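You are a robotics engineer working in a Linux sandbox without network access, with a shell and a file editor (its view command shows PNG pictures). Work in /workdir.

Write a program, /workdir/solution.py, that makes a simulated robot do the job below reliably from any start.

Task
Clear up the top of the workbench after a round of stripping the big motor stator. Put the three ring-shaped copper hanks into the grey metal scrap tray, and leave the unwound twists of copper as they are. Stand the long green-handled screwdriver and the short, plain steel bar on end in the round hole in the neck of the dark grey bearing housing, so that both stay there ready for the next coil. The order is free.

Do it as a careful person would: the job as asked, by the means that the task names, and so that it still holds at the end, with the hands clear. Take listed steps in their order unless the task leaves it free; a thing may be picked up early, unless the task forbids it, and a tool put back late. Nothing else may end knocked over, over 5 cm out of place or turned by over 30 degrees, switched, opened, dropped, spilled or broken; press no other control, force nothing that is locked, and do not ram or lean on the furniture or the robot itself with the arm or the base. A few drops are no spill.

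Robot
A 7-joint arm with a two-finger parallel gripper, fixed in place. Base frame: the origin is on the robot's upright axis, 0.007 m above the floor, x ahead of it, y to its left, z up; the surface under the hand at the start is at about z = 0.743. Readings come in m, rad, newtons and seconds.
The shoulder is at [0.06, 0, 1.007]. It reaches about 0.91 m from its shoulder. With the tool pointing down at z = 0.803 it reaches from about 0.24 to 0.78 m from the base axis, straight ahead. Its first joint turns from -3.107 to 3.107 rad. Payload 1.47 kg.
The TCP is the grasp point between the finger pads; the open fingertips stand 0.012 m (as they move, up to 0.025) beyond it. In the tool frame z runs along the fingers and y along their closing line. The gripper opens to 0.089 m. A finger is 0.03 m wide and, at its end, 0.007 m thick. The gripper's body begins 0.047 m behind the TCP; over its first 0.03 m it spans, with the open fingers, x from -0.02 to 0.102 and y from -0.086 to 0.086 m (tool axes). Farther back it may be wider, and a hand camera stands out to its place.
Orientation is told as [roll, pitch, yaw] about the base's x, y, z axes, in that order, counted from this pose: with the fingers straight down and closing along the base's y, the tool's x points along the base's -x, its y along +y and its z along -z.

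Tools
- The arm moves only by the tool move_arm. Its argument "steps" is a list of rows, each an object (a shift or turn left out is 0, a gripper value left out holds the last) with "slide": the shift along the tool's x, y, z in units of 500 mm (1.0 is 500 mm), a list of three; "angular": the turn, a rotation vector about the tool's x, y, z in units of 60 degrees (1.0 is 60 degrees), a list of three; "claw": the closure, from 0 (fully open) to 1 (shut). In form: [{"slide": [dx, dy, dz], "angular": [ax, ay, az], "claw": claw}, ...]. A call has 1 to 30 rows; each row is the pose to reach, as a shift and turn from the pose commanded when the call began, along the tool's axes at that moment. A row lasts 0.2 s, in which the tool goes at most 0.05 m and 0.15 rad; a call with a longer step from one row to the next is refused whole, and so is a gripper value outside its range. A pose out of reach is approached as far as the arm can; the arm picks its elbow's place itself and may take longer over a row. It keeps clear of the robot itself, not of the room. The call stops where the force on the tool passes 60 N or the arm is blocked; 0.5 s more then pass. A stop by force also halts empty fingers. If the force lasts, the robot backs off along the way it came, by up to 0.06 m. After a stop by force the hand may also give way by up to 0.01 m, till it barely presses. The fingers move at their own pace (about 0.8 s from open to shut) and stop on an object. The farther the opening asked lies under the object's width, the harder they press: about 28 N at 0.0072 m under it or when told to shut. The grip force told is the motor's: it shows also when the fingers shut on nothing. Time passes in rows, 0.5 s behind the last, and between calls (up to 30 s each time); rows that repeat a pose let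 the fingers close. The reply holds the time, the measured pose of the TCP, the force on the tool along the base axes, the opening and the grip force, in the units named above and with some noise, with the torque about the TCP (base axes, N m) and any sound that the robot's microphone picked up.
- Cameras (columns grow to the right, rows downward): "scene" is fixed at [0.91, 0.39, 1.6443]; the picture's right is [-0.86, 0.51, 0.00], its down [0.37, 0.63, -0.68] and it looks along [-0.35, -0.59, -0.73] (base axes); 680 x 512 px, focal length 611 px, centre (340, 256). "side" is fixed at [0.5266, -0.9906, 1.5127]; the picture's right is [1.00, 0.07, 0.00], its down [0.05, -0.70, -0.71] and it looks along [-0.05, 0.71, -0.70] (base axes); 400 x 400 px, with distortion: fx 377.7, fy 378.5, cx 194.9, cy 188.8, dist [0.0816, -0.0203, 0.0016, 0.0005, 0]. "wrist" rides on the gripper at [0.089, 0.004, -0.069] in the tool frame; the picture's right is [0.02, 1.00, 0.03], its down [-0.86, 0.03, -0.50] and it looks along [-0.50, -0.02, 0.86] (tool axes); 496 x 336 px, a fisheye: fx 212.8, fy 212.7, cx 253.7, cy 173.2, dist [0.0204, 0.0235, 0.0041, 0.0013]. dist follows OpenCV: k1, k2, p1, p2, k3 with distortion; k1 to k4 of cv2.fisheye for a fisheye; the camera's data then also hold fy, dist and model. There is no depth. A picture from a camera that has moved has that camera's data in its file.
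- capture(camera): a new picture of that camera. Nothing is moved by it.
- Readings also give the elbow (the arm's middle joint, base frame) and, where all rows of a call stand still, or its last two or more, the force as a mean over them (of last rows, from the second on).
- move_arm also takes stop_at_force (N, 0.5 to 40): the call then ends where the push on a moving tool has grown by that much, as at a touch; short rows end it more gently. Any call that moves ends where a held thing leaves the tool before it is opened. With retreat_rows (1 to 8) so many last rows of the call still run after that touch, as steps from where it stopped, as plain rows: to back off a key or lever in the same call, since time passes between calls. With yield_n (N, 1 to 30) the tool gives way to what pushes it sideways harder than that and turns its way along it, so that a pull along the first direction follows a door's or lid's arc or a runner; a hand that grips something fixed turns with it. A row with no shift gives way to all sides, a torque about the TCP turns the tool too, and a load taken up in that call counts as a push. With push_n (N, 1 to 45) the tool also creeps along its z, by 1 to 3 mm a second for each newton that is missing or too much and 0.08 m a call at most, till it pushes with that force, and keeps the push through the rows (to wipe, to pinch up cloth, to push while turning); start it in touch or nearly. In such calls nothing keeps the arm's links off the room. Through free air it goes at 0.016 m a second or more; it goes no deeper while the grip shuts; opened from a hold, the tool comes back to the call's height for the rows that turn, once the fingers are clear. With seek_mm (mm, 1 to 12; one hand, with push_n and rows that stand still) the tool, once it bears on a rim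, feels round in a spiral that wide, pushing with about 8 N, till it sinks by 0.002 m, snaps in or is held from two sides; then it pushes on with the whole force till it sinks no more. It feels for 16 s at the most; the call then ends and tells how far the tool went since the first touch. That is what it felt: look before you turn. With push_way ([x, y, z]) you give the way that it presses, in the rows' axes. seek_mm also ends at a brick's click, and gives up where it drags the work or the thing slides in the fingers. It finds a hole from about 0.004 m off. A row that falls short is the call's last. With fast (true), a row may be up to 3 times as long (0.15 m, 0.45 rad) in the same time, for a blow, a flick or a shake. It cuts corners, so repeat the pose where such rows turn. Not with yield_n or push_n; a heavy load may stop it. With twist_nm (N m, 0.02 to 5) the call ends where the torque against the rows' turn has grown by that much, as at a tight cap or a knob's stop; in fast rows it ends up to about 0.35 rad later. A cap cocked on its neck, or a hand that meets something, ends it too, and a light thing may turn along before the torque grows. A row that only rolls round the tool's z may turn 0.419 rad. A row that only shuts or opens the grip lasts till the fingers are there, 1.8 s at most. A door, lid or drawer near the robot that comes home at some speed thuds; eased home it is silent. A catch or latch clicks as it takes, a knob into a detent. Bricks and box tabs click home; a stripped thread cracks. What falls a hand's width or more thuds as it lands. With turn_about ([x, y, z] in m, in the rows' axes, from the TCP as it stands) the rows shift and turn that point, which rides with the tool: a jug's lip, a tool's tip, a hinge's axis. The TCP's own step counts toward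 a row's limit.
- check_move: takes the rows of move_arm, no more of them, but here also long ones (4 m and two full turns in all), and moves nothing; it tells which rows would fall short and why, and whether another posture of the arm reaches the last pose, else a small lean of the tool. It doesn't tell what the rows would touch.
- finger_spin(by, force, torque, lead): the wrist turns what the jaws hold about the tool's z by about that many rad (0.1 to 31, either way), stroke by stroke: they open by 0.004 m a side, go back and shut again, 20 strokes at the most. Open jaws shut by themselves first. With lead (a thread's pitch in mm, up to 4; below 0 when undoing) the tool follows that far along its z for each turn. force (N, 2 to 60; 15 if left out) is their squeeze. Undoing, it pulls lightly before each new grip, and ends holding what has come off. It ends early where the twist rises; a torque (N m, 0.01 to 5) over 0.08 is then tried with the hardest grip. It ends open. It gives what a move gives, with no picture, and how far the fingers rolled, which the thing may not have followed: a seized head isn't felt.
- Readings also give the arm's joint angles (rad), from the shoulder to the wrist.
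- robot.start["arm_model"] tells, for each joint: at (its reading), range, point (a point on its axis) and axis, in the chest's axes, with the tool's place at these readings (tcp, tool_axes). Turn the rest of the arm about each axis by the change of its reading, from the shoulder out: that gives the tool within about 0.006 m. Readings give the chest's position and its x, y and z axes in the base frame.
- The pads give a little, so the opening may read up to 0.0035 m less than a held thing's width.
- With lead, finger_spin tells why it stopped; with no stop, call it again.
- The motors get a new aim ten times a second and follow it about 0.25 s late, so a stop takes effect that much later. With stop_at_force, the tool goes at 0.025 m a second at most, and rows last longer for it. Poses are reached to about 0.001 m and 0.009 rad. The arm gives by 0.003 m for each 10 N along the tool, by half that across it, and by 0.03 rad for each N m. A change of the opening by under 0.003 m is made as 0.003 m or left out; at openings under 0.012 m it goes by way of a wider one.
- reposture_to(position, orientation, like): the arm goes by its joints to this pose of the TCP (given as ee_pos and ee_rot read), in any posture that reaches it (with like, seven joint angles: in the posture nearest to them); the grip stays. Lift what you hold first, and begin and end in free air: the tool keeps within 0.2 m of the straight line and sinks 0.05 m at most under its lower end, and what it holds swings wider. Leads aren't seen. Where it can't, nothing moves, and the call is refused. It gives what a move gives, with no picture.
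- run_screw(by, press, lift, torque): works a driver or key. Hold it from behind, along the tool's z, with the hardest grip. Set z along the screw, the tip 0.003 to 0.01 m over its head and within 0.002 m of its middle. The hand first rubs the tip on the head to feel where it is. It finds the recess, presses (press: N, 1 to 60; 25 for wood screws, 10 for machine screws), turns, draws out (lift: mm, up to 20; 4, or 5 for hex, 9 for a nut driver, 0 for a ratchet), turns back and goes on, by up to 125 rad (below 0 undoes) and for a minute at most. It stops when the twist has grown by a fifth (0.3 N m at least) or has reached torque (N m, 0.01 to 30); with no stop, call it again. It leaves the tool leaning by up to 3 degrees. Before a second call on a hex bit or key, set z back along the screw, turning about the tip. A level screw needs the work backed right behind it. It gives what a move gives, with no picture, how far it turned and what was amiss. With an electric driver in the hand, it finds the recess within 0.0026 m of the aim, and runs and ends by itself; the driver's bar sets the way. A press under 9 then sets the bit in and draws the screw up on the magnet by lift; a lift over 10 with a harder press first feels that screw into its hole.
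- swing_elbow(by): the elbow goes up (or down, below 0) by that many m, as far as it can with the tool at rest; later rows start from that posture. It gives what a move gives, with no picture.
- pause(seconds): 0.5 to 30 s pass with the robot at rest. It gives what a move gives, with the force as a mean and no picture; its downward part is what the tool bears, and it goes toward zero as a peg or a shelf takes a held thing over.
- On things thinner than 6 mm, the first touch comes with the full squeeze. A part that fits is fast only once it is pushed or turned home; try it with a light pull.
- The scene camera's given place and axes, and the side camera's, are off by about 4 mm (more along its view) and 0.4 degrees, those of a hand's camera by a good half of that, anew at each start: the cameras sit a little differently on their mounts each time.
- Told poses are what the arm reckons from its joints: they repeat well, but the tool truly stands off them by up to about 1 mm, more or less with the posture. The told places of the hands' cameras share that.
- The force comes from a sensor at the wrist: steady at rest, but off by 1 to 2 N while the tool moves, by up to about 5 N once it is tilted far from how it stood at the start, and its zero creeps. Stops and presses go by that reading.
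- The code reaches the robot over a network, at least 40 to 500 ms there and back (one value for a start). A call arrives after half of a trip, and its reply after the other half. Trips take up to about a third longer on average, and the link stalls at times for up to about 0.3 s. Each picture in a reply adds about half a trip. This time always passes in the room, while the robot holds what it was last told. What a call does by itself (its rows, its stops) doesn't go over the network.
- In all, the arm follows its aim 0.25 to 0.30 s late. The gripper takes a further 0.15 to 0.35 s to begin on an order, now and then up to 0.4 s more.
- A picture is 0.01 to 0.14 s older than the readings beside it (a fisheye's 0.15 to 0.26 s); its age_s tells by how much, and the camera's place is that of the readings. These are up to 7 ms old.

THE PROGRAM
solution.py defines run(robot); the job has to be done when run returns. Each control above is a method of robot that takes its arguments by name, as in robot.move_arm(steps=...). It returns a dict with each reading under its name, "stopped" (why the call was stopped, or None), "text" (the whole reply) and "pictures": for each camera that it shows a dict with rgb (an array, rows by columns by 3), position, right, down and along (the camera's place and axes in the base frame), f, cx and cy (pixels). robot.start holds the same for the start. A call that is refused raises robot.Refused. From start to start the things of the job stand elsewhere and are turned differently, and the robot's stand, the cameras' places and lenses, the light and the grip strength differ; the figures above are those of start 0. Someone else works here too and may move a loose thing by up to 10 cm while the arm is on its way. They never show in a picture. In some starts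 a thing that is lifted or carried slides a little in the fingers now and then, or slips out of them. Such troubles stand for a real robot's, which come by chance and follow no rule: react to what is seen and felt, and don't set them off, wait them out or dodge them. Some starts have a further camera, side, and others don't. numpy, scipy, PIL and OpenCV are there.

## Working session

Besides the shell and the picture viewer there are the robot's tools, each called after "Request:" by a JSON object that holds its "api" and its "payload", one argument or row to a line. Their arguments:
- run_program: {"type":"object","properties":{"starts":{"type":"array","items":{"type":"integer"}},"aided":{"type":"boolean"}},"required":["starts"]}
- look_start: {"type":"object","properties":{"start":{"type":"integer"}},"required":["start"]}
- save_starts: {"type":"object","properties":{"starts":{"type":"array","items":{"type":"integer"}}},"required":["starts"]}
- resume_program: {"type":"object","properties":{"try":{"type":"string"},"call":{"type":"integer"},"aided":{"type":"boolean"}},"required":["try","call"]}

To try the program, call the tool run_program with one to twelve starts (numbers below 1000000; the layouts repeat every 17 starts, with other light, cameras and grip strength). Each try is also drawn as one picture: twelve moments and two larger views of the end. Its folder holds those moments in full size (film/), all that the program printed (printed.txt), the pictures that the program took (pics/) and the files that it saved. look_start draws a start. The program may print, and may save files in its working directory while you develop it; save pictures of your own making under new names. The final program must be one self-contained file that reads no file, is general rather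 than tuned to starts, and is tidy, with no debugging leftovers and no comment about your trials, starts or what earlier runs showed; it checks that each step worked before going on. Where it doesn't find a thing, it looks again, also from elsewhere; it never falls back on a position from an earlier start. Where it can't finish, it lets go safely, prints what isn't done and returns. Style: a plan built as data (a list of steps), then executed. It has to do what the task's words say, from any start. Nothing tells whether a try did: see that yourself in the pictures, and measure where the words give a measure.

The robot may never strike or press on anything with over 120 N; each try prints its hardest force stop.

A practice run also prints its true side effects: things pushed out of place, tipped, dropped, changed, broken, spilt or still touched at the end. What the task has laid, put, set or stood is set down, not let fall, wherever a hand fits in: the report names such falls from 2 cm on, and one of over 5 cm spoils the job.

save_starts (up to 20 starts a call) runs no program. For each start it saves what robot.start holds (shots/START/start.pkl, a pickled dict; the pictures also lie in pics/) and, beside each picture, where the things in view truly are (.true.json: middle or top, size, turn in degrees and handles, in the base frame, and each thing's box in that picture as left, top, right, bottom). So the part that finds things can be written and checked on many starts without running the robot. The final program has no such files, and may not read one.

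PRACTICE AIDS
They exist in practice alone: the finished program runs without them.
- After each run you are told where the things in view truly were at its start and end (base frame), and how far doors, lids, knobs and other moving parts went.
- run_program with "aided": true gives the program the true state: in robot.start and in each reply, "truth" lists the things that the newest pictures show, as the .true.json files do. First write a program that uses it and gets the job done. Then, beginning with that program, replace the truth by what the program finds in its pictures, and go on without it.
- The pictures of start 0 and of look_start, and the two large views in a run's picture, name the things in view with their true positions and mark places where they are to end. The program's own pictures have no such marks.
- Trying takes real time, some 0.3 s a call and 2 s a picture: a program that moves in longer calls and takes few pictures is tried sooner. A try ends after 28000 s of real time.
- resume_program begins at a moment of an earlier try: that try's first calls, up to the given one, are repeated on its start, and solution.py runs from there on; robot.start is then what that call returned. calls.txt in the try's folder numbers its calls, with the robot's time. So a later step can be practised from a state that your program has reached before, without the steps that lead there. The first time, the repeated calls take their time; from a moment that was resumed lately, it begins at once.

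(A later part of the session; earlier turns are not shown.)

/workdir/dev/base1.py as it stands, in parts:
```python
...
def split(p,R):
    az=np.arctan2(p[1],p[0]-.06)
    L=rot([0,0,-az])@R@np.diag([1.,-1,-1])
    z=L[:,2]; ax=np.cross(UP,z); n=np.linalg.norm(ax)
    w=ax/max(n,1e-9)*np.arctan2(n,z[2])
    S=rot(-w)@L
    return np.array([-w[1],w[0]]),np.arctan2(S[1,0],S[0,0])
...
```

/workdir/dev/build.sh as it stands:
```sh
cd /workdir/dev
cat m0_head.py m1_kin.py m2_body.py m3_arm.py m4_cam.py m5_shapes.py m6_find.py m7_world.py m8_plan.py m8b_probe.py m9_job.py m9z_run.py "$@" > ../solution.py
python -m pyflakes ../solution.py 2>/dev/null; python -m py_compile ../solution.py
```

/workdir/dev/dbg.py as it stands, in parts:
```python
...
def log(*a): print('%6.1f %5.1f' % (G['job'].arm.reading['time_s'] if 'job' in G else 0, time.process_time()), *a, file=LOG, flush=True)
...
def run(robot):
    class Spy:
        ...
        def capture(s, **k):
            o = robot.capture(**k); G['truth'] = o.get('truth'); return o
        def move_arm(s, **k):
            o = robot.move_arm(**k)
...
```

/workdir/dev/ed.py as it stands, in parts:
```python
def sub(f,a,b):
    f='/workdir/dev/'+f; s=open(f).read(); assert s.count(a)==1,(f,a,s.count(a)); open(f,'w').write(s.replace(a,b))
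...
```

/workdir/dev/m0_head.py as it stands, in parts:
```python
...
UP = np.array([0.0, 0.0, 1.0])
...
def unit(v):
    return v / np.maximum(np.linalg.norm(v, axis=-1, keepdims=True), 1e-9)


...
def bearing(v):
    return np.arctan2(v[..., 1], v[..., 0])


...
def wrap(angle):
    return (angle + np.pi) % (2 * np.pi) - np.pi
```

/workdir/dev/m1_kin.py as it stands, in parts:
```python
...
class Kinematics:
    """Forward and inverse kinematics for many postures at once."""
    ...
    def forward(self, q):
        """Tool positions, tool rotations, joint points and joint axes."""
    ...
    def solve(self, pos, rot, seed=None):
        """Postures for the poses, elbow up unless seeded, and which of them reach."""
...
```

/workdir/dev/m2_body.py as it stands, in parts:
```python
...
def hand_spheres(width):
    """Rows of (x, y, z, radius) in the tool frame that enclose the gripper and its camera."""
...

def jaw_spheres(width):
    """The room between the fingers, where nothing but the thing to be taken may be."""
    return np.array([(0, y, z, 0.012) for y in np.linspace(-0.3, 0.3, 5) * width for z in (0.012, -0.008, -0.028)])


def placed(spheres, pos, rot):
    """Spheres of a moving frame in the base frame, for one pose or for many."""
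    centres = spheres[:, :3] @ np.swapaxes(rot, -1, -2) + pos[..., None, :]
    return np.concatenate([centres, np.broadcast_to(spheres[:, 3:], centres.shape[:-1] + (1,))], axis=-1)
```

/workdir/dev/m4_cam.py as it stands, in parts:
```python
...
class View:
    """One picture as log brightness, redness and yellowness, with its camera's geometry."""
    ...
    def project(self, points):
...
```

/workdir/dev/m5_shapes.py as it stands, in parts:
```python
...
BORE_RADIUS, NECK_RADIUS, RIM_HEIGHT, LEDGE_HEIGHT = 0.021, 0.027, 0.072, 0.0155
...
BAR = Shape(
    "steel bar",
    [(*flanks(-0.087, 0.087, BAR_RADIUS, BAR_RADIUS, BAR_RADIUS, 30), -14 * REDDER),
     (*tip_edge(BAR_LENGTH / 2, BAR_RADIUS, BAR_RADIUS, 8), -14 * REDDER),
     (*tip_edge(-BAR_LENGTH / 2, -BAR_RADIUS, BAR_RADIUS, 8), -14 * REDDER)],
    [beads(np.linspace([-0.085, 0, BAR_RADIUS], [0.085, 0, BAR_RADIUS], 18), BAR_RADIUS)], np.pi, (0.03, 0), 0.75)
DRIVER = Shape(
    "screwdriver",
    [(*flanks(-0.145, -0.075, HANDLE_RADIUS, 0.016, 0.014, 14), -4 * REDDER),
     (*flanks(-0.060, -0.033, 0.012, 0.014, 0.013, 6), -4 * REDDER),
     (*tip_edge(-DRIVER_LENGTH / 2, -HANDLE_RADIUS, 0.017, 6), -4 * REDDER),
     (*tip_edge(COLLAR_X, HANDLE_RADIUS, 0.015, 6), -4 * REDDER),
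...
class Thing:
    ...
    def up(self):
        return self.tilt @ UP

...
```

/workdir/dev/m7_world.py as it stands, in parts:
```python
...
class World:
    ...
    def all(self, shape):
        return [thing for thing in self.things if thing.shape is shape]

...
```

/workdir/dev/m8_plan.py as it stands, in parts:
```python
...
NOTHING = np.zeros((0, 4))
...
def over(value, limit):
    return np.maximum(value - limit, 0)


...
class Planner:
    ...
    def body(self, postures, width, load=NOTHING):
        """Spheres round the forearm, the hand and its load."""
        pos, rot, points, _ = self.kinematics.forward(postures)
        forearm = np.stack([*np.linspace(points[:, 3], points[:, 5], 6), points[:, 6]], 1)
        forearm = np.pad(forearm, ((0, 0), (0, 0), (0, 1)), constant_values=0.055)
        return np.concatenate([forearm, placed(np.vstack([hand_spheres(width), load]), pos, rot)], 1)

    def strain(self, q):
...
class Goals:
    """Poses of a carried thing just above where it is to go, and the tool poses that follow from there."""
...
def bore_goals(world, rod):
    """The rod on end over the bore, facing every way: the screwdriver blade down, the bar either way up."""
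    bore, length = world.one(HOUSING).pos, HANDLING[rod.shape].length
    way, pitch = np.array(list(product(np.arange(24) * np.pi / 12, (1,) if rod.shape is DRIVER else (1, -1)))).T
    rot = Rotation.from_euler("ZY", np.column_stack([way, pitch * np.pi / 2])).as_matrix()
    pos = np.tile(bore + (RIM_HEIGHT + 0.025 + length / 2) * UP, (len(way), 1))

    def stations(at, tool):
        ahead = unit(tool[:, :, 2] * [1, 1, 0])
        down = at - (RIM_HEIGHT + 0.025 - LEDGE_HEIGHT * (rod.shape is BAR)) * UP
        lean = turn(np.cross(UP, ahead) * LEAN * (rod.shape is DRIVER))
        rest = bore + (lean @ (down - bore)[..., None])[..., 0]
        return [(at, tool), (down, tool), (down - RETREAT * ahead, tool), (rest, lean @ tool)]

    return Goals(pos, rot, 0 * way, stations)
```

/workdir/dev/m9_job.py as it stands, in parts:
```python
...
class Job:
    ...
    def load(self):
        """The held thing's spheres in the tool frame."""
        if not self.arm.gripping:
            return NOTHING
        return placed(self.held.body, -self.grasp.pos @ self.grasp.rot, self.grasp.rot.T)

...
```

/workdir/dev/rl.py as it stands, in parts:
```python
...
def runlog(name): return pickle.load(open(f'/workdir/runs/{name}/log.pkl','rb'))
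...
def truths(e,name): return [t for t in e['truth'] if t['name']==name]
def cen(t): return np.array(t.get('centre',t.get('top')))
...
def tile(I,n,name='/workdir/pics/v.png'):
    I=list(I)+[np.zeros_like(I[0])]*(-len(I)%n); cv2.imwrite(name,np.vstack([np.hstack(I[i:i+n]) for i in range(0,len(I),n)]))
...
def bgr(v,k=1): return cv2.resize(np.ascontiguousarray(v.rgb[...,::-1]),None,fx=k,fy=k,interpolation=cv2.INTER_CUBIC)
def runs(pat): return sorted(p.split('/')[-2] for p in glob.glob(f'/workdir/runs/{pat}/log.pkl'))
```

View /workdir/runs/030_start34/film/08_221s.png

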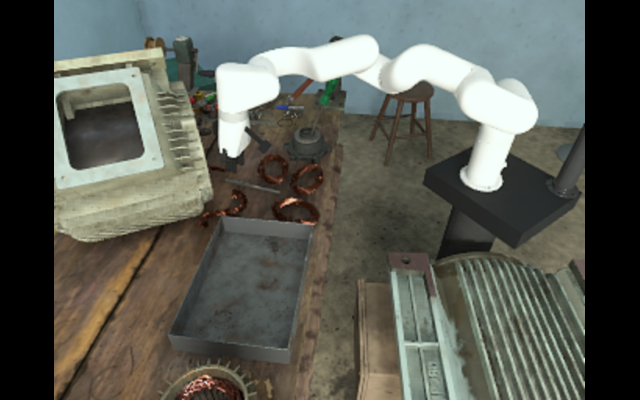

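```bash
cd /workdir/dev; cat rl.py; grep SHORT ../runs/030_start34/log.txt | cut -c200-700; cat > /tmp/a.py <<'E'
import pickle,numpy as np
np.set_printoptions(precision=3,suppress=True,linewidth=200)
P=pickle.load(open('/workdir/runs/030_start34/log.pkl','rb'))
for i in range(18,27):
    print(i,P[i]['o']['ee_pos'])
    for t in P[i]['truth']:
        if any(k in t['name'] for k in ('screwdriver','housing','stator','frame')): print('   ',{k:v for k,v in t.items() if k not in('box','boxes')})
E
python /tmp/a.py | cut -c1-220 | head -50
```

```text
import pickle,glob,json,sys
for f in ['m0_head','m1_kin','m2_body','m3_arm','m4_cam','m5_shapes','m6_find','m7_world','m8_plan','m8b_probe','m9_job']: exec(compile(open(f'/workdir/dev/{f}.py').read(),f,'exec'))
np.set_printoptions(precision=3,suppress=True,linewidth=200)
NAMES={'hank':'tied copper hank','steel bar':'steel bar','screwdriver':'flat screwdriver','bearing housing':'bearing housing','scrap tray':'copper scrap tray','press lever':'press lever'}
def runlog(name): return pickle.load(open(f'/workdir/runs/{name}/log.pkl','rb'))
def view(e):
    o=e['o'];R=Rotation.from_euler('xyz',o['ee_rot']).as_matrix()@TOOL_AT_ZERO
    v=View(e['pic'],placed(np.vstack([hand_spheres(o['width']),e['load']]),np.array(o['ee_pos']),R)); v.rgb=e['pic']['rgb']; return v
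def truths(e,name): return [t for t in e['truth'] if t['name']==name]
def cen(t): return np.array(t.get('centre',t.get('top')))
def rgbat(v,P): return cv2.remap(np.ascontiguousarray(v.rgb[...,::-1]),v.project(P).astype(np.float32),None,cv2.INTER_LINEAR)
def gray(x,lo,hi): return cv2.cvtColor((np.clip(np.nan_to_num((x-lo)/(hi-lo)),0,1)*255).astype(np.uint8),cv2.COLOR_GRAY2BGR)
def heat(x,lo,hi): return cv2.applyColorMap(gray(x,lo,hi),cv2.COLORMAP_TURBO)*np.isfinite(x)[...,None].astype(np.uint8)
def tile(I,n,name='/workdir/pics/v.png'):
    I=list(I)+[np.zeros_like(I[0])]*(-len(I)%n); cv2.imwrite(name,np.vstack([np.hstack(I[i:i+n]) for i in range(0,len(I),n)]))
def dots(im,view,P,col=(0,255,255),k=1):
    for x,y in view.project(P): cv2.circle(im,(int(round((x+.5)*k-.5)),int(round((y+.5)*k-.5))),1 if k>1 else 0,col,-1)
def draw(im,view,thing,col=(0,255,255),k=1): dots(im,view,(thing.shape.points*[*thing.size,1])@thing.rot.T+thing.pos,col,k)
def bgr(v,k=1): return cv2.resize(np.ascontiguousarray(v.rgb[...,::-1]),None,fx=k,fy=k,interpolation=cv2.INTER_CUBIC)
def runs(pat): return sorted(p.split('/')[-2] for p in glob.glob(f'/workdir/runs/{pat}/log.pkl'))
48] | ft_force: [0.0, 0.6, 0.6] | torque: [-0.08, 0.0, -0.02] | width: 0.0337 | gripper_force: 0.1 | joint angles: [-0.74, 1.239, 0.543, 0.689, -0.592, 1.182, -2.567] | elbow: [0.2942, -0.1769, 1.06] | joints allow a turn about the tool's z of: [5.934, -0.524] | the forearm leant on something, up to 53 N | chest position: [-0.0007, 0.0013, 
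7] | ft_force: [0.5, 0.2, 0.3] | torque: [-0.05, 0.07, 0.0] | width: 0.0337 | gripper_force: 0.0 | joint angles: [-1.466, 0.723, 0.632, 1.218, -0.11, 1.545, -1.934] | elbow: [0.1139, -0.2209, 1.1991] | joints allow a turn about the tool's z of: [5.236, -1.396] | the forearm leant on something, up to 53 N | chest position: [0.0001, 0.0, 1.00
18 [0.4683, -0.552, 0.8324]
    {'name': 'flat screwdriver', 'centre': [0.441, -0.56, 0.755], 'size': [0.324, 0.03, 0.03], 'yaw': 22.0, 'tilt': 37, 'foot_top_z': [0.728, 0.783]}
    {'name': 'bearing housing bore', 'top': [0.417, -0.431, 0.758], 'size': [0.042, 0.042], 'yaw': -132.0}
    {'name': 'bearing housing', 'centre': [0.417, -0.431, 0.779], 'size': [0.15, 0.167, 0.072], 'yaw': -132.0, 'tilt': 0, 'foot_top_z': [0.743, 0.815]}
19 [0.3799, -0.3879, 1.0837]
    {'name': 'flat screwdriver', 'centre': [0.392, -0.392, 0.897], 'size': [0.324, 0.03, 0.03], 'yaw': -59.0, 'tilt': 104, 'foot_top_z': [0.737, 1.056]}
    {'name': 'bearing housing bore', 'top': [0.417, -0.431, 0.758], 'size': [0.042, 0.042], 'yaw': -132.0}
    {'name': 'bearing housing', 'centre': [0.417, -0.431, 0.779], 'size': [0.15, 0.167, 0.072], 'yaw': -132.0, 'tilt': 0, 'foot_top_z': [0.743, 0.815]}
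20 [0.4678, -0.405, 0.9543]
    {'name': 'flat screwdriver', 'centre': [0.392, -0.392, 0.897], 'size': [0.324, 0.03, 0.03], 'yaw': -59.0, 'tilt': 104, 'foot_top_z': [0.737, 1.056]}
    {'name': 'bearing housing bore', 'top': [0.417, -0.431, 0.758], 'size': [0.042, 0.042], 'yaw': -132.0}
    {'name': 'bearing housing', 'centre': [0.417, -0.431, 0.779], 'size': [0.15, 0.167, 0.072], 'yaw': -132.0, 'tilt': 0, 'foot_top_z': [0.743, 0.815]}
21 [0.6752, -0.3008, 0.9029]
    {'name': 'flat screwdriver', 'centre': [0.392, -0.392, 0.897], 'size': [0.324, 0.03, 0.03], 'yaw': -59.0, 'tilt': 104, 'foot_top_z': [0.737, 1.056]}
    {'name': 'bearing housing bore', 'top': [0.417, -0.431, 0.758], 'size': [0.042, 0.042], 'yaw': -132.0}
    {'name': 'motor stator', 'centre': [0.946, -0.464, 0.952], 'size': [0.453, 0.36, 0.417], 'yaw': -103.0, 'tilt': 0, 'foot_top_z': [0.743, 1.16]}
    {'name': 'bearing housing', 'centre': [0.417, -0.431, 0.779], 'size': [0.15, 0.167, 0.072], 'yaw': -132.0, 'tilt': 0, 'foot_top_z': [0.743, 0.815]}
22 [0.6891, -0.3928, 0.8317]
    {'name': 'flat screwdriver', 'centre': [0.392, -0.392, 0.897], 'size': [0.324, 0.03, 0.03], 'yaw': -59.0, 'tilt': 104, 'foot_top_z': [0.737, 1.056]}
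    {'name': 'bearing housing bore', 'top': [0.417, -0.431, 0.758], 'size': [0.042, 0.042], 'yaw': -132.0}
    {'name': 'bearing housing', 'centre': [0.417, -0.431, 0.779], 'size': [0.15, 0.167, 0.072], 'yaw': -132.0, 'tilt': 0, 'foot_top_z': [0.743, 0.815]}
    {'name': 'motor stator', 'centre': [0.946, -0.464, 0.952], 'size': [0.453, 0.36, 0.417], 'yaw': -103.0, 'tilt': 0, 'foot_top_z': [0.743, 1.16]}
23 [0.486, -0.3794, 0.9425]
    {'name': 'flat screwdriver', 'centre': [0.386, -0.4, 0.898], 'size': [0.324, 0.03, 0.03], 'yaw': -50.0, 'tilt': 102, 'foot_top_z': [0.738, 1.057]}
    {'name': 'bearing housing bore', 'top': [0.417, -0.431, 0.758], 'size': [0.042, 0.042], 'yaw': -132.0}
    {'name': 'bearing housing', 'centre': [0.417, -0.431, 0.779], 'size': [0.15, 0.167, 0.072], 'yaw': -132.0, 'tilt': 0, 'foot_top_z': [0.743, 0.815]}
24 [0.6206, -0.3953, 0.9011]
    {'name': 'flat screwdriver', 'centre': [0.386, -0.4, 0.898], 'size': [0.324, 0.03, 0.03], 'yaw': -50.0, 'tilt': 102, 'foot_top_z': [0.738, 1.057]}
    {'name': 'bearing housing bore', 'top': [0.417, -0.431, 0.758], 'size': [0.042, 0.042], 'yaw': -132.0}
    {'name': 'bearing housing', 'centre': [0.417, -0.431, 0.779], 'size': [0.15, 0.167, 0.072], 'yaw': -132.0, 'tilt': 0, 'foot_top_z': [0.743, 0.815]}
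    {'name': 'motor stator', 'centre': [0.946, -0.464, 0.952], 'size': [0.453, 0.36, 0.417], 'yaw': -103.0, 'tilt': 0, 'foot_top_z': [0.743, 1.16]}
25 [0.6863, -0.3919, 0.832]
    {'name': 'flat screwdriver', 'centre': [0.386, -0.4, 0.898], 'size': [0.324, 0.03, 0.03], 'yaw': -50.0, 'tilt': 102, 'foot_top_z': [0.738, 1.057]}
    {'name': 'bearing housing bore', 'top': [0.417, -0.431, 0.758], 'size': [0.042, 0.042], 'yaw': -132.0}
    {'name': 'bearing housing', 'centre': [0.417, -0.431, 0.779], 'size': [0.15, 0.167, 0.072], 'yaw': -132.0, 'tilt': 0, 'foot_top_z': [0.743, 0.815]}
    {'name': 'motor stator', 'centre': [0.946, -0.464, 0.952], 'size': [0.453, 0.36, 0.417], 'yaw': -103.0, 'tilt': 0, 'foot_top_z': [0.743, 1.16]}
26 [0.3879, -0.478, 0.9536]
    {'name': 'flat screwdriver', 'centre': [0.38, -0.406, 0.898], 'size': [0.324, 0.03, 0.03], 'yaw': -41.0, 'tilt': 99, 'foot_top_z': [0.738, 1.057]}
    {'name': 'bearing housing bore', 'top': [0.417, -0.431, 0.758], 'size': [0.042, 0.042], 'yaw': -132.0}
    {'name': 'bearing housing', 'centre': [0.417, -0.431, 0.779], 'size': [0.15, 0.167, 0.072], 'yaw': -132.0, 'tilt': 0, 'foot_top_z': [0.743, 0.815]}
```

```bash
cd /workdir/dev; cat > /tmp/a.py <<'E'
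import sys; sys.path.insert(0,'/workdir/dev')
from rl import *
s=pickle.load(open('/workdir/shots/0/start.pkl','rb'))
K=Kinematics(s); print(K.point,K.axis,K.at,K.low,K.high,K.tcp,sep='\n')
q=np.array([[-0.74, 1.239, 0.543, 0.689, -0.592, 1.182, -2.567]])
p,R,P,A=K.forward(q); print(p,P,A,sep='\n')
# drift prediction
def sim(q,pos,rot,w):
    q=q[None].copy()
    for p,R in zip(pos,rot):
        for _ in range(4):
            now_pos, now_rot, points, axes = K.forward(q)
            error = np.hstack([p - now_pos, 0.3 * Rotation.from_matrix(R @ now_rot.transpose(0, 2, 1)).as_rotvec()])
            jac = np.concatenate([np.cross(axes, now_pos[:, None] - points), 0.3 * axes], axis=2) * w[:, None]
            q += w*(jac @ np.linalg.solve(jac.transpose(0, 2, 1) @ jac + 1e-5 * np.eye(6), error[..., None]))[..., 0]
    return q[0]
T=pickle.load(open('/workdir/runs/030_start34/track.pkl','rb'))
for a,b in zip(T,T[1:]):
    if np.linalg.norm(a[0][0]-a[0][-1])>0.05 or len(a[0])>15: print('%.0f n=%d'%(a[6],len(a[0])),'q3 from %.2f to %.2f  predicted %.2f'%(a[7][2],b[7][2],sim(a[7],a[0],a[1],np.ones(7))[2]))
E
python /tmp/a.py
```

```text
[[ 0.06   0.     1.007]
 [ 0.06   0.     1.007]
 [ 0.05   0.011  1.299]
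 [ 0.086 -0.028  1.302]
 [ 0.324 -0.285  1.322]
 [ 0.324 -0.285  1.322]
 [ 0.375 -0.341  1.225]]
[[ 0.     0.     1.   ]
 [ 0.73   0.684  0.   ]
 [-0.034  0.037  0.999]
 [ 0.735  0.678  0.   ]
 [ 0.669 -0.724 -0.166]
 [ 0.735  0.678  0.   ]
 [-0.     0.001 -1.   ]]
[-0.818 -0.05  -0.007  1.788 -0.     1.405  2.316]
[-3.054 -2.025 -3.054 -0.052 -3.054 -1.658 -3.054]
[3.054 2.059 3.054 3.159 3.054 3.107 3.054]
[ 0.375 -0.341  1.075]
[[ 0.693 -0.398  0.799]]
[[[ 0.06   0.     1.007]
  [ 0.06   0.     1.007]
  [ 0.265 -0.187  1.102]
  [ 0.294 -0.177  1.06 ]
  [ 0.6   -0.346  1.034]
  [ 0.6   -0.346  1.034]
  [ 0.68  -0.383  0.947]]]
[[[ 0.     0.     1.   ]
  [ 0.674  0.738  0.   ]
  [ 0.698 -0.638  0.326]
  [ 0.453  0.746  0.488]
  [ 0.891 -0.369 -0.263]
  [ 0.367  0.928 -0.059]
  [ 0.092 -0.099 -0.991]]]
3 n=22 q3 from -0.51 to -0.87  predicted -0.91
11 n=8 q3 from -0.87 to -0.73  predicted -0.73
15 n=8 q3 from -0.73 to -0.78  predicted -0.77
19 n=46 q3 from -0.78 to -0.68  predicted -0.64
29 n=7 q3 from -0.75 to -0.73  predicted -0.73
36 n=33 q3 from -0.73 to -0.63  predicted -1.65
48 n=8 q3 from -0.63 to -0.55  predicted -0.55
52 n=7 q3 from -0.55 to -0.47  predicted -0.47
55 n=8 q3 from -0.47 to -0.32  predicted -0.31
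64 n=17 q3 from -0.32 to -0.14  predicted -0.16
71 n=17 q3 from -0.14 to -0.52  predicted -0.54
78 n=7 q3 from -0.52 to -0.44  predicted -0.45
84 n=23 q3 from -0.44 to 0.15  predicted 0.17
99 n=8 q3 from 0.14 to 0.15  predicted 0.15
102 n=33 q3 from 0.15 to -0.07  predicted -0.20
114 n=14 q3 from -0.09 to 0.11  predicted 0.14
118 n=24 q3 from 0.11 to -0.39  predicted -0.40
127 n=24 q3 from -0.39 to 0.21  predicted 0.21
142 n=8 q3 from 0.20 to 0.21  predicted 0.21
144 n=28 q3 from 0.21 to -0.21  predicted -0.19
152 n=64 q3 from -0.21 to -0.16  predicted -0.19
164 n=25 q3 from -0.17 to -0.17  predicted -0.16
168 n=36 q3 from -0.17 to -0.18  predicted -0.19
175 n=29 q3 from -0.18 to -0.18  predicted -0.17
181 n=16 q3 from -0.18 to -0.18  predicted -0.17
184 n=19 q3 from -0.18 to -0.18  predicted -0.20
189 n=16 q3 from -0.18 to -0.08  predicted -0.07
193 n=25 q3 from -0.08 to -0.32  predicted -0.30
200 n=18 q3 from -0.32 to -0.32  predicted -0.28
205 n=11 q3 from -0.32 to -0.07  predicted -0.09
213 n=34 q3 from -0.07 to 0.56  predicted 0.60
226 n=13 q3 from 0.54 to 0.63  predicted 0.56
229 n=14 q3 from 0.63 to 0.62  predicted 0.66
234 n=16 q3 from 0.62 to 0.67  predicted 0.66
242 n=15 q3 from 0.67 to 0.59  predicted 0.63
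256 n=8 q3 from 0.62 to 0.63  predicted 0.64
258 n=28 q3 from 0.63 to 0.14  predicted -0.06
269 n=15 q3 from 0.18 to 0.56  predicted 0.56
274 n=7 q3 from 0.56 to 0.47  predicted 0.48
277 n=7 q3 from 0.47 to 0.53  predicted 0.55
281 n=7 q3 from 0.53 to 0.44  predicted 0.45
285 n=6 q3 from 0.44 to 0.55  predicted 0.51
289 n=7 q3 from 0.55 to 0.46  predicted 0.47
292 n=7 q3 from 0.46 to 0.52  predicted 0.53
296 n=7 q3 from 0.52 to 0.43  predicted 0.44
300 n=9 q3 from 0.43 to 0.45  predicted 0.44
304 n=10 q3 from 0.45 to 0.57  predicted 0.59
308 n=38 q3 from 0.57 to 0.21  predicted 0.20
318 n=12 q3 from 0.21 to 0.15  predicted 0.20
323 n=15 q3 from 0.15 to 0.51  predicted 0.51
328 n=6 q3 from 0.51 to 0.47  predicted 0.45
333 n=32 q3 from 0.47 to 0.35  predicted 0.91
351 n=8 q3 from 0.31 to 0.34  predicted 0.35
354 n=51 q3 from 0.34 to -0.59  predicted -0.58
366 n=23 q3 from -0.59 to -0.58  predicted -0.57
372 n=19 q3 from -0.58 to -0.58  predicted -0.58
375 n=41 q3 from -0.58 to -0.56  predicted -0.54
383 n=16 q3 from -0.56 to -0.57  predicted -0.56
387 n=10 q3 from -0.57 to -0.59  predicted -0.56
390 n=22 q3 from -0.59 to -0.77  predicted -0.79
```

```bash
cd /workdir/dev; cat > ov.py <<'E'
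from rl import *
def arm_spheres(K,q):
    pos,rot,P,A=K.forward(q[None]);P,A=P[0],A[0]
    root=P[5]-0.3425*A[4]
    S=[(*(P[1]+t*A[2]),0.05) for t in (0.1,0.2,0.28)]
    S+=[(*(root+t*A[4]),0.045) for t in (0.08,0.14,0.2,0.26,0.34)]
    S+=[(*(P[3]+s*0.045*A[3]),0.045) for s in (1,-1)]
    S+=[(*(P[5]+s*0.045*A[5]),0.04) for s in (1,-1)]
    return np.array(S)
I=[]
for n in sorted(glob.glob('/workdir/shots/*/start.pkl'))[:40]:
    s=pickle.load(open(n,'rb'));K=Kinematics(s)
    for c in ('scene','side'):
        if c not in s['pictures']: continue
        v=View(s['pictures'][c],NOTHING);v.rgb=s['pictures'][c]['rgb'];S=arm_spheres(K,np.array(s['joint angles']))
        px=v.project(S[:,:3]);h,w=v.rgb.shape[:2]
        if not ((px>10)&(px<[w-10,h-10])).all(): continue
        im=bgr(v,2)
        for j,(p,sp) in enumerate(zip(px,S)):
            r=v.focal[0]*sp[3]/((sp[:3]-v.position)@v.axes[2])
            cv2.circle(im,(int(p[0]*2),int(p[1]*2)),int(2*r),(0,0,255) if j in(8,10) else (255,0,0) if j in (9,11) else (0,160,0),1)
        m=(px.min(0)+px.max(0)); half=int((px.max(0)-px.min(0)).max()+110)
        im=cv2.getRectSubPix(im,(2*half,2*half),tuple(m)); I.append(cv2.resize(im,(500,500),interpolation=cv2.INTER_AREA))
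print(len(I)); tile(I[:6],3)
E
python ov.py
```

```text
2
```

View /workdir/pics/v.png

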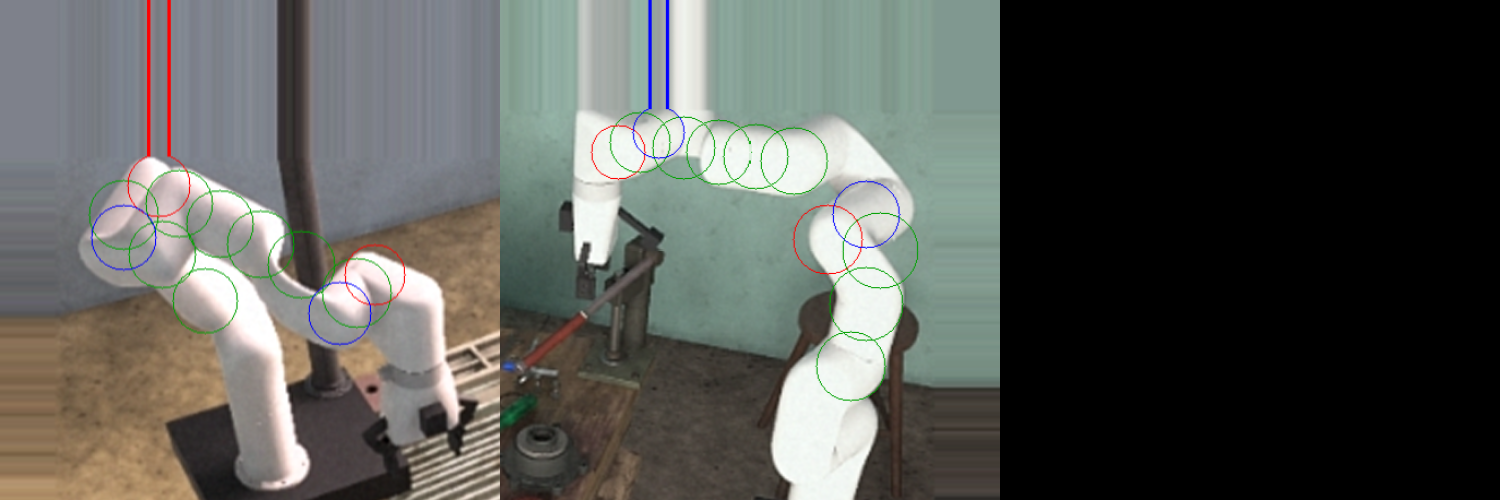

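```bash
cd /workdir/dev; ls ../runs/030_start34/pics | head -5; cat > /tmp/b.py <<'E'
import sys; sys.path.insert(0,'/workdir/dev')
from rl import *
def arm_spheres(K,q):
    pos,rot,P,A=K.forward(q[None]);P,A=P[0],A[0]
    root=P[5]-0.3425*A[4]
    S=[(*(P[1]+t*A[2]),0.05) for t in (0.1,0.2,0.28)]
    S+=[(*(root+t*A[4]),0.045) for t in (0.08,0.14,0.2,0.26,0.34)]
    S+=[(*(P[3]+s*0.045*A[3]),0.045) for s in (1,-1)]
    S+=[(*(P[5]+s*0.045*A[5]),0.04) for s in (1,-1)]
    return np.array(S)
s=pickle.load(open('/workdir/shots/0/start.pkl','rb'));K=Kinematics(s)
L=runlog('030_start34');e=[e for e in L if e['cam']=='scene']
j=json.load(open(sorted(glob.glob('/workdir/runs/030_start34/pics/*scene*.json'))[0])) if not e else e[0]['pic']
if 'rgb' not in j: j['rgb']=cv2.imread(sorted(glob.glob('/workdir/runs/030_start34/pics/*scene*.png'))[0])[...,::-1]
v=View(j,NOTHING);h,w=j['rgb'].shape[:2]
f=cv2.imread('/workdir/runs/030_start34/film/08_221s.png');W=round(400*w/h);f=f[:,(640-W)//2:(640-W)//2+W]
im=cv2.resize(f,(2*w,2*h),interpolation=cv2.INTER_CUBIC)
S=np.vstack([arm_spheres(K,np.array([-0.737,1.203,0.565,0.658,-0.581,1.269,-2.576])),[0.363,-0.347,1.05,0.015],[0.417,-0.431,0.815,0.021]])
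for j,(p,sp) in enumerate(zip(v.project(S[:,:3]),S)):
    r=v.focal[0]*sp[3]/((sp[:3]-v.position)@v.axes[2])
    cv2.circle(im,(int(p[0]*2),int(p[1]*2)),int(2*r),(0,0,255) if j in(8,10) else (255,0,0) if j in (9,11) else (0,160,0) if j<12 else (0,255,255),1)
cv2.imwrite('/workdir/pics/v.png',im[:600,300:])
E
python /tmp/b.py
```

```text
000_scene.json
000_scene.png
000_side.json
000_side.png
000_wrist.json
```

View /workdir/pics/v.png

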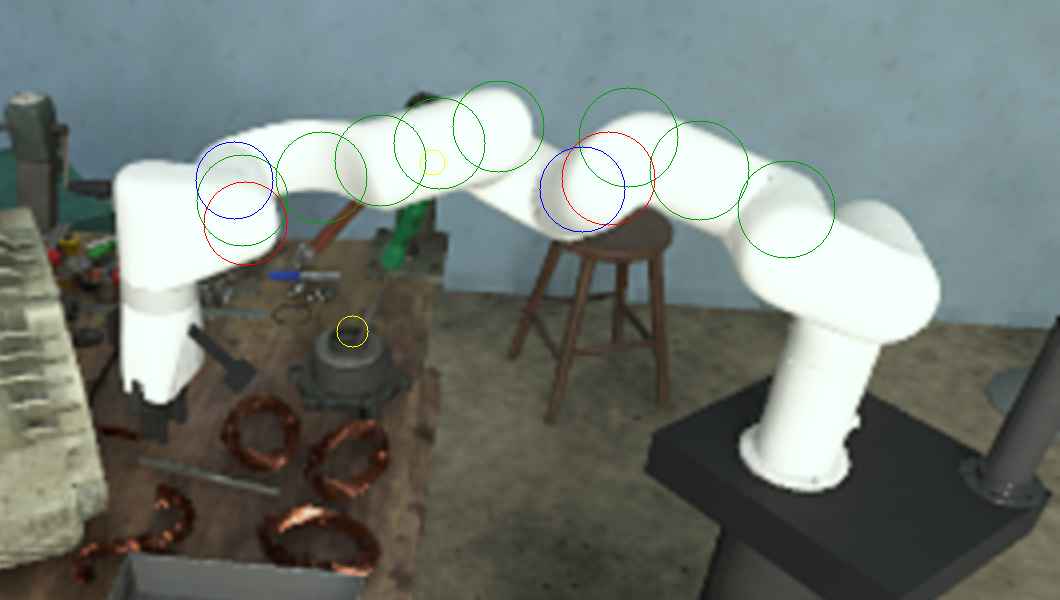

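```bash
cd /workdir/dev; cat > fa.py <<'E'
from rl import *
s=pickle.load(open('/workdir/shots/0/start.pkl','rb'));K=Kinematics(s)
def arm_sph(q):
    _,_,points,axes=K.forward(q)
    elbow,wrist=points[:,3],points[:,5];root=wrist-0.24*axes[:,4]
    c=[points[:,1]+0.2*axes[:,2],elbow+0.04*axes[:,3],*np.linspace(elbow,root,3)-0.05*axes[:,3],*np.linspace(root,wrist,5),*np.linspace(wrist-0.08*axes[:,4],wrist,2)-0.045*axes[:,5]]
    return np.stack(c,1)
def sim(q,pos,rot):
    q=q[None].copy();Q=[]
    for p,R in zip(pos,rot):
        for _ in range(2):
            now_pos, now_rot, points, axes = K.forward(q)
            error = np.hstack([p - now_pos, 0.3 * Rotation.from_matrix(R @ now_rot.transpose(0, 2, 1)).as_rotvec()])
            jac = np.concatenate([np.cross(axes, now_pos[:, None] - points), 0.3 * axes], axis=2)
            q += (jac @ np.linalg.solve(jac.transpose(0, 2, 1) @ jac + 1e-5 * np.eye(6), error[..., None]))[..., 0]
        Q.append(q[0].copy())
    return np.array(Q)
if __name__=='__main__':
  for r in [r for p in sys.argv[1:] for r in runs(p)]:
    L=runlog(r)
    try: T=pickle.load(open(f'/workdir/runs/{r}/track.pkl','rb'))
    except Exception: continue
    D=[truths(e,'flat screwdriver')[0] for e in L if truths(e,'flat screwdriver') and cen(truths(e,'flat screwdriver')[0])[2]>0.86 and not len(e['load'])]
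    if not D or len(T[0])<9: continue
    H=cen([truths(e,'bearing housing') for e in L if truths(e,'bearing housing')][-1][0])-[0,0,0.036];c=cen(D[0])
    B=cen([truths(e,'steel bar') for e in L if truths(e,'steel bar')][0][0])
    rod=np.linspace(c,c+0.155*unit(c-H),12);t0=[float(l.split()[0]) for l in open(f'/workdir/runs/{r}/log.txt') if 'standing screwdriver' in l][0]
    best=(1,)
    for a in T:
        if a[6]<t0-8: continue
        Q=sim(a[7],a[0],a[1]);d=np.linalg.norm(arm_sph(Q)[:,:,None]-rod,axis=-1).min(2)-0.06
        i,j=np.unravel_index(d.argmin(),d.shape);best=min(best,(d.min(),a[6],j,Q[i,2]))
    u=unit((B-K.shoulder)*[1,1,0]);h=H-K.shoulder
    print(r,'housing',H[:2],'bar',B[:2],'along %.2f/%.2f side %.2f'%(h@u,(B-K.shoulder)@u,h@np.cross(UP,u)),'lean %.0f'%np.degrees(wrap(bearing(c-H)-bearing(u))),'gap %.3f t=%.0f sph %d q3 %.2f'%best,'moved %.3f'%np.linalg.norm(cen(D[-1])-c))
E
python fa.py '02[2-9]*' '030*'
```

```text
025_start17 housing [ 0.417 -0.431] bar [ 0.662 -0.357] along 0.53/0.70 side -0.19 lean -127 gap 0.170 t=487 sph 11 q3 -0.50 moved 0.000
025_start18 housing [ 0.595 -0.029] bar [0.729 0.193] along 0.51/0.70 side -0.18 lean -107 gap 0.111 t=476 sph 10 q3 0.12 moved 0.000
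025_start20 housing [0.618 0.085] bar [0.747 0.3  ] along 0.55/0.75 side -0.15 lean -111 gap 0.158 t=388 sph 10 q3 -0.15 moved 0.000
025_start24 housing [0.285 0.094] bar [0.404 0.315] along 0.23/0.47 side -0.08 lean -143 gap 0.078 t=572 sph 11 q3 0.15 moved 0.001Traceback (most recent call last):
  File "/workdir/dev/fa.py", line 27, in <module>
    rod=np.linspace(c,c+0.155*unit(c-H),12);t0=[float(l.split()[0]) for l in open(f'/workdir/runs/{r}/log.txt') if 'standing screwdriver' in l][0]
                                               ~~~~~~~~~~~~~~~~~~~~~~~~~~~~~~~~~~~~~~~~~~~~~~~~~~~~~~~~~~~~~~~~~~~~~~~~~~~~~~~~~~~~~~~~~~~~~~~~^^^
IndexError: list index out of range
```

```bash
cd /workdir/dev; cat ed.py; cat > /tmp/e.py <<'E'
import sys; sys.path.insert(0,'/workdir/dev')
from ed import *
sub('m2_body.py','''def jaw_spheres(width):''','''def link_spheres(points, axes):
    """Spheres round the upper arm and the forearm, whose ends bulge to one side, for many postures."""
    elbow, wrist = points[:, 3], points[:, 5]
    forearm = np.linspace(wrist - 0.24 * axes[:, 4], wrist, 5)
    centres = [points[:, 1] + 0.2 * axes[:, 2], elbow + 0.04 * axes[:, 3], *forearm,
               *np.linspace(elbow, forearm[0], 3) - 0.05 * axes[:, 3], *forearm[3:] - 0.04 * axes[:, 5]]
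    return np.pad(np.stack(centres, 1), ((0, 0), (0, 0), (0, 1)), constant_values=0.052)


def jaw_spheres(width):''')
sub('m8_plan.py','''        """Spheres round the forearm, the hand and its load."""
        pos, rot, points, _ = self.kinematics.forward(postures)
        forearm = np.stack([*np.linspace(points[:, 3], points[:, 5], 6), points[:, 6]], 1)
        forearm = np.pad(forearm, ((0, 0), (0, 0), (0, 1)), constant_values=0.055)
        return np.concatenate([forearm, placed(np.vstack([hand_spheres(width), load]), pos, rot)], 1)
''','''        """Spheres round the arm, the hand and its load."""
        pos, rot, points, axes = self.kinematics.forward(postures)
        return np.concatenate([link_spheres(points, axes), placed(np.vstack([hand_spheres(width), load]), pos, rot)], 1)
''')
sub('m8_plan.py','''    """The rod on end over the bore, facing every way: the screwdriver blade down, the bar either way up."""
''','''    """The rod on end over the bore, facing every way: the screwdriver blade down, the bar either way up.

    The screwdriver will lean away from the hand, and had better not do so into the arm's way to the bar.
    """
''')
sub('m8_plan.py','''    pos = np.tile(bore + (RIM_HEIGHT + 0.025 + length / 2) * UP, (len(way), 1))
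''','''    pos = np.tile(bore + (RIM_HEIGHT + 0.025 + length / 2) * UP, (len(way), 1))
    cost = 0 * way
    for bar in world.all(BAR) if rod.shape is DRIVER else ():
        arm_line = cKDTree(np.linspace(world.shoulder, bar.pos, 30)[:, :2])
        cost += 30 * over(0.18, arm_line.query((bore - 0.1 * rot[:, :, 2])[:, :2])[0])
''')
sub('m8_plan.py','return Goals(pos, rot, 0 * way, stations)','return Goals(pos, rot, cost, stations)')
sub('dbg.py','''            return o
    spy = Spy()''','''            if 'leant' in o['text']: log('!! LEANT', [s for s in o['text'].split('\\n') if 'leant' in s]); print('LEANT', o['time_s'])
            return o
    spy = Spy()''')
E
python /tmp/e.py; sed -i "s/t0=\[float(l.split()\[0\]) for l in open(f'\/workdir\/runs\/{r}\/log.txt') if 'standing screwdriver' in l\]\[0\]/t0=([float(l.split()[0]) for l in open(f'\/workdir\/runs\/{r}\/log.txt') if 'standing screwdriver' in l]+[0])[0]/" fa.py; sh build.sh dbg.py
```

```text
def sub(f,a,b):
    f='/workdir/dev/'+f; s=open(f).read(); assert s.count(a)==1,(f,a,s.count(a)); open(f,'w').write(s.replace(a,b))
def between(f,a,b,new):
    f='/workdir/dev/'+f; s=open(f).read(); assert s.count(a)==1,(f,a,s.count(a)); i=s.index(a); j=s.index(b,i+len(a)) if b else len(s); open(f,'w').write(s[:i]+new+s[j:])
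```

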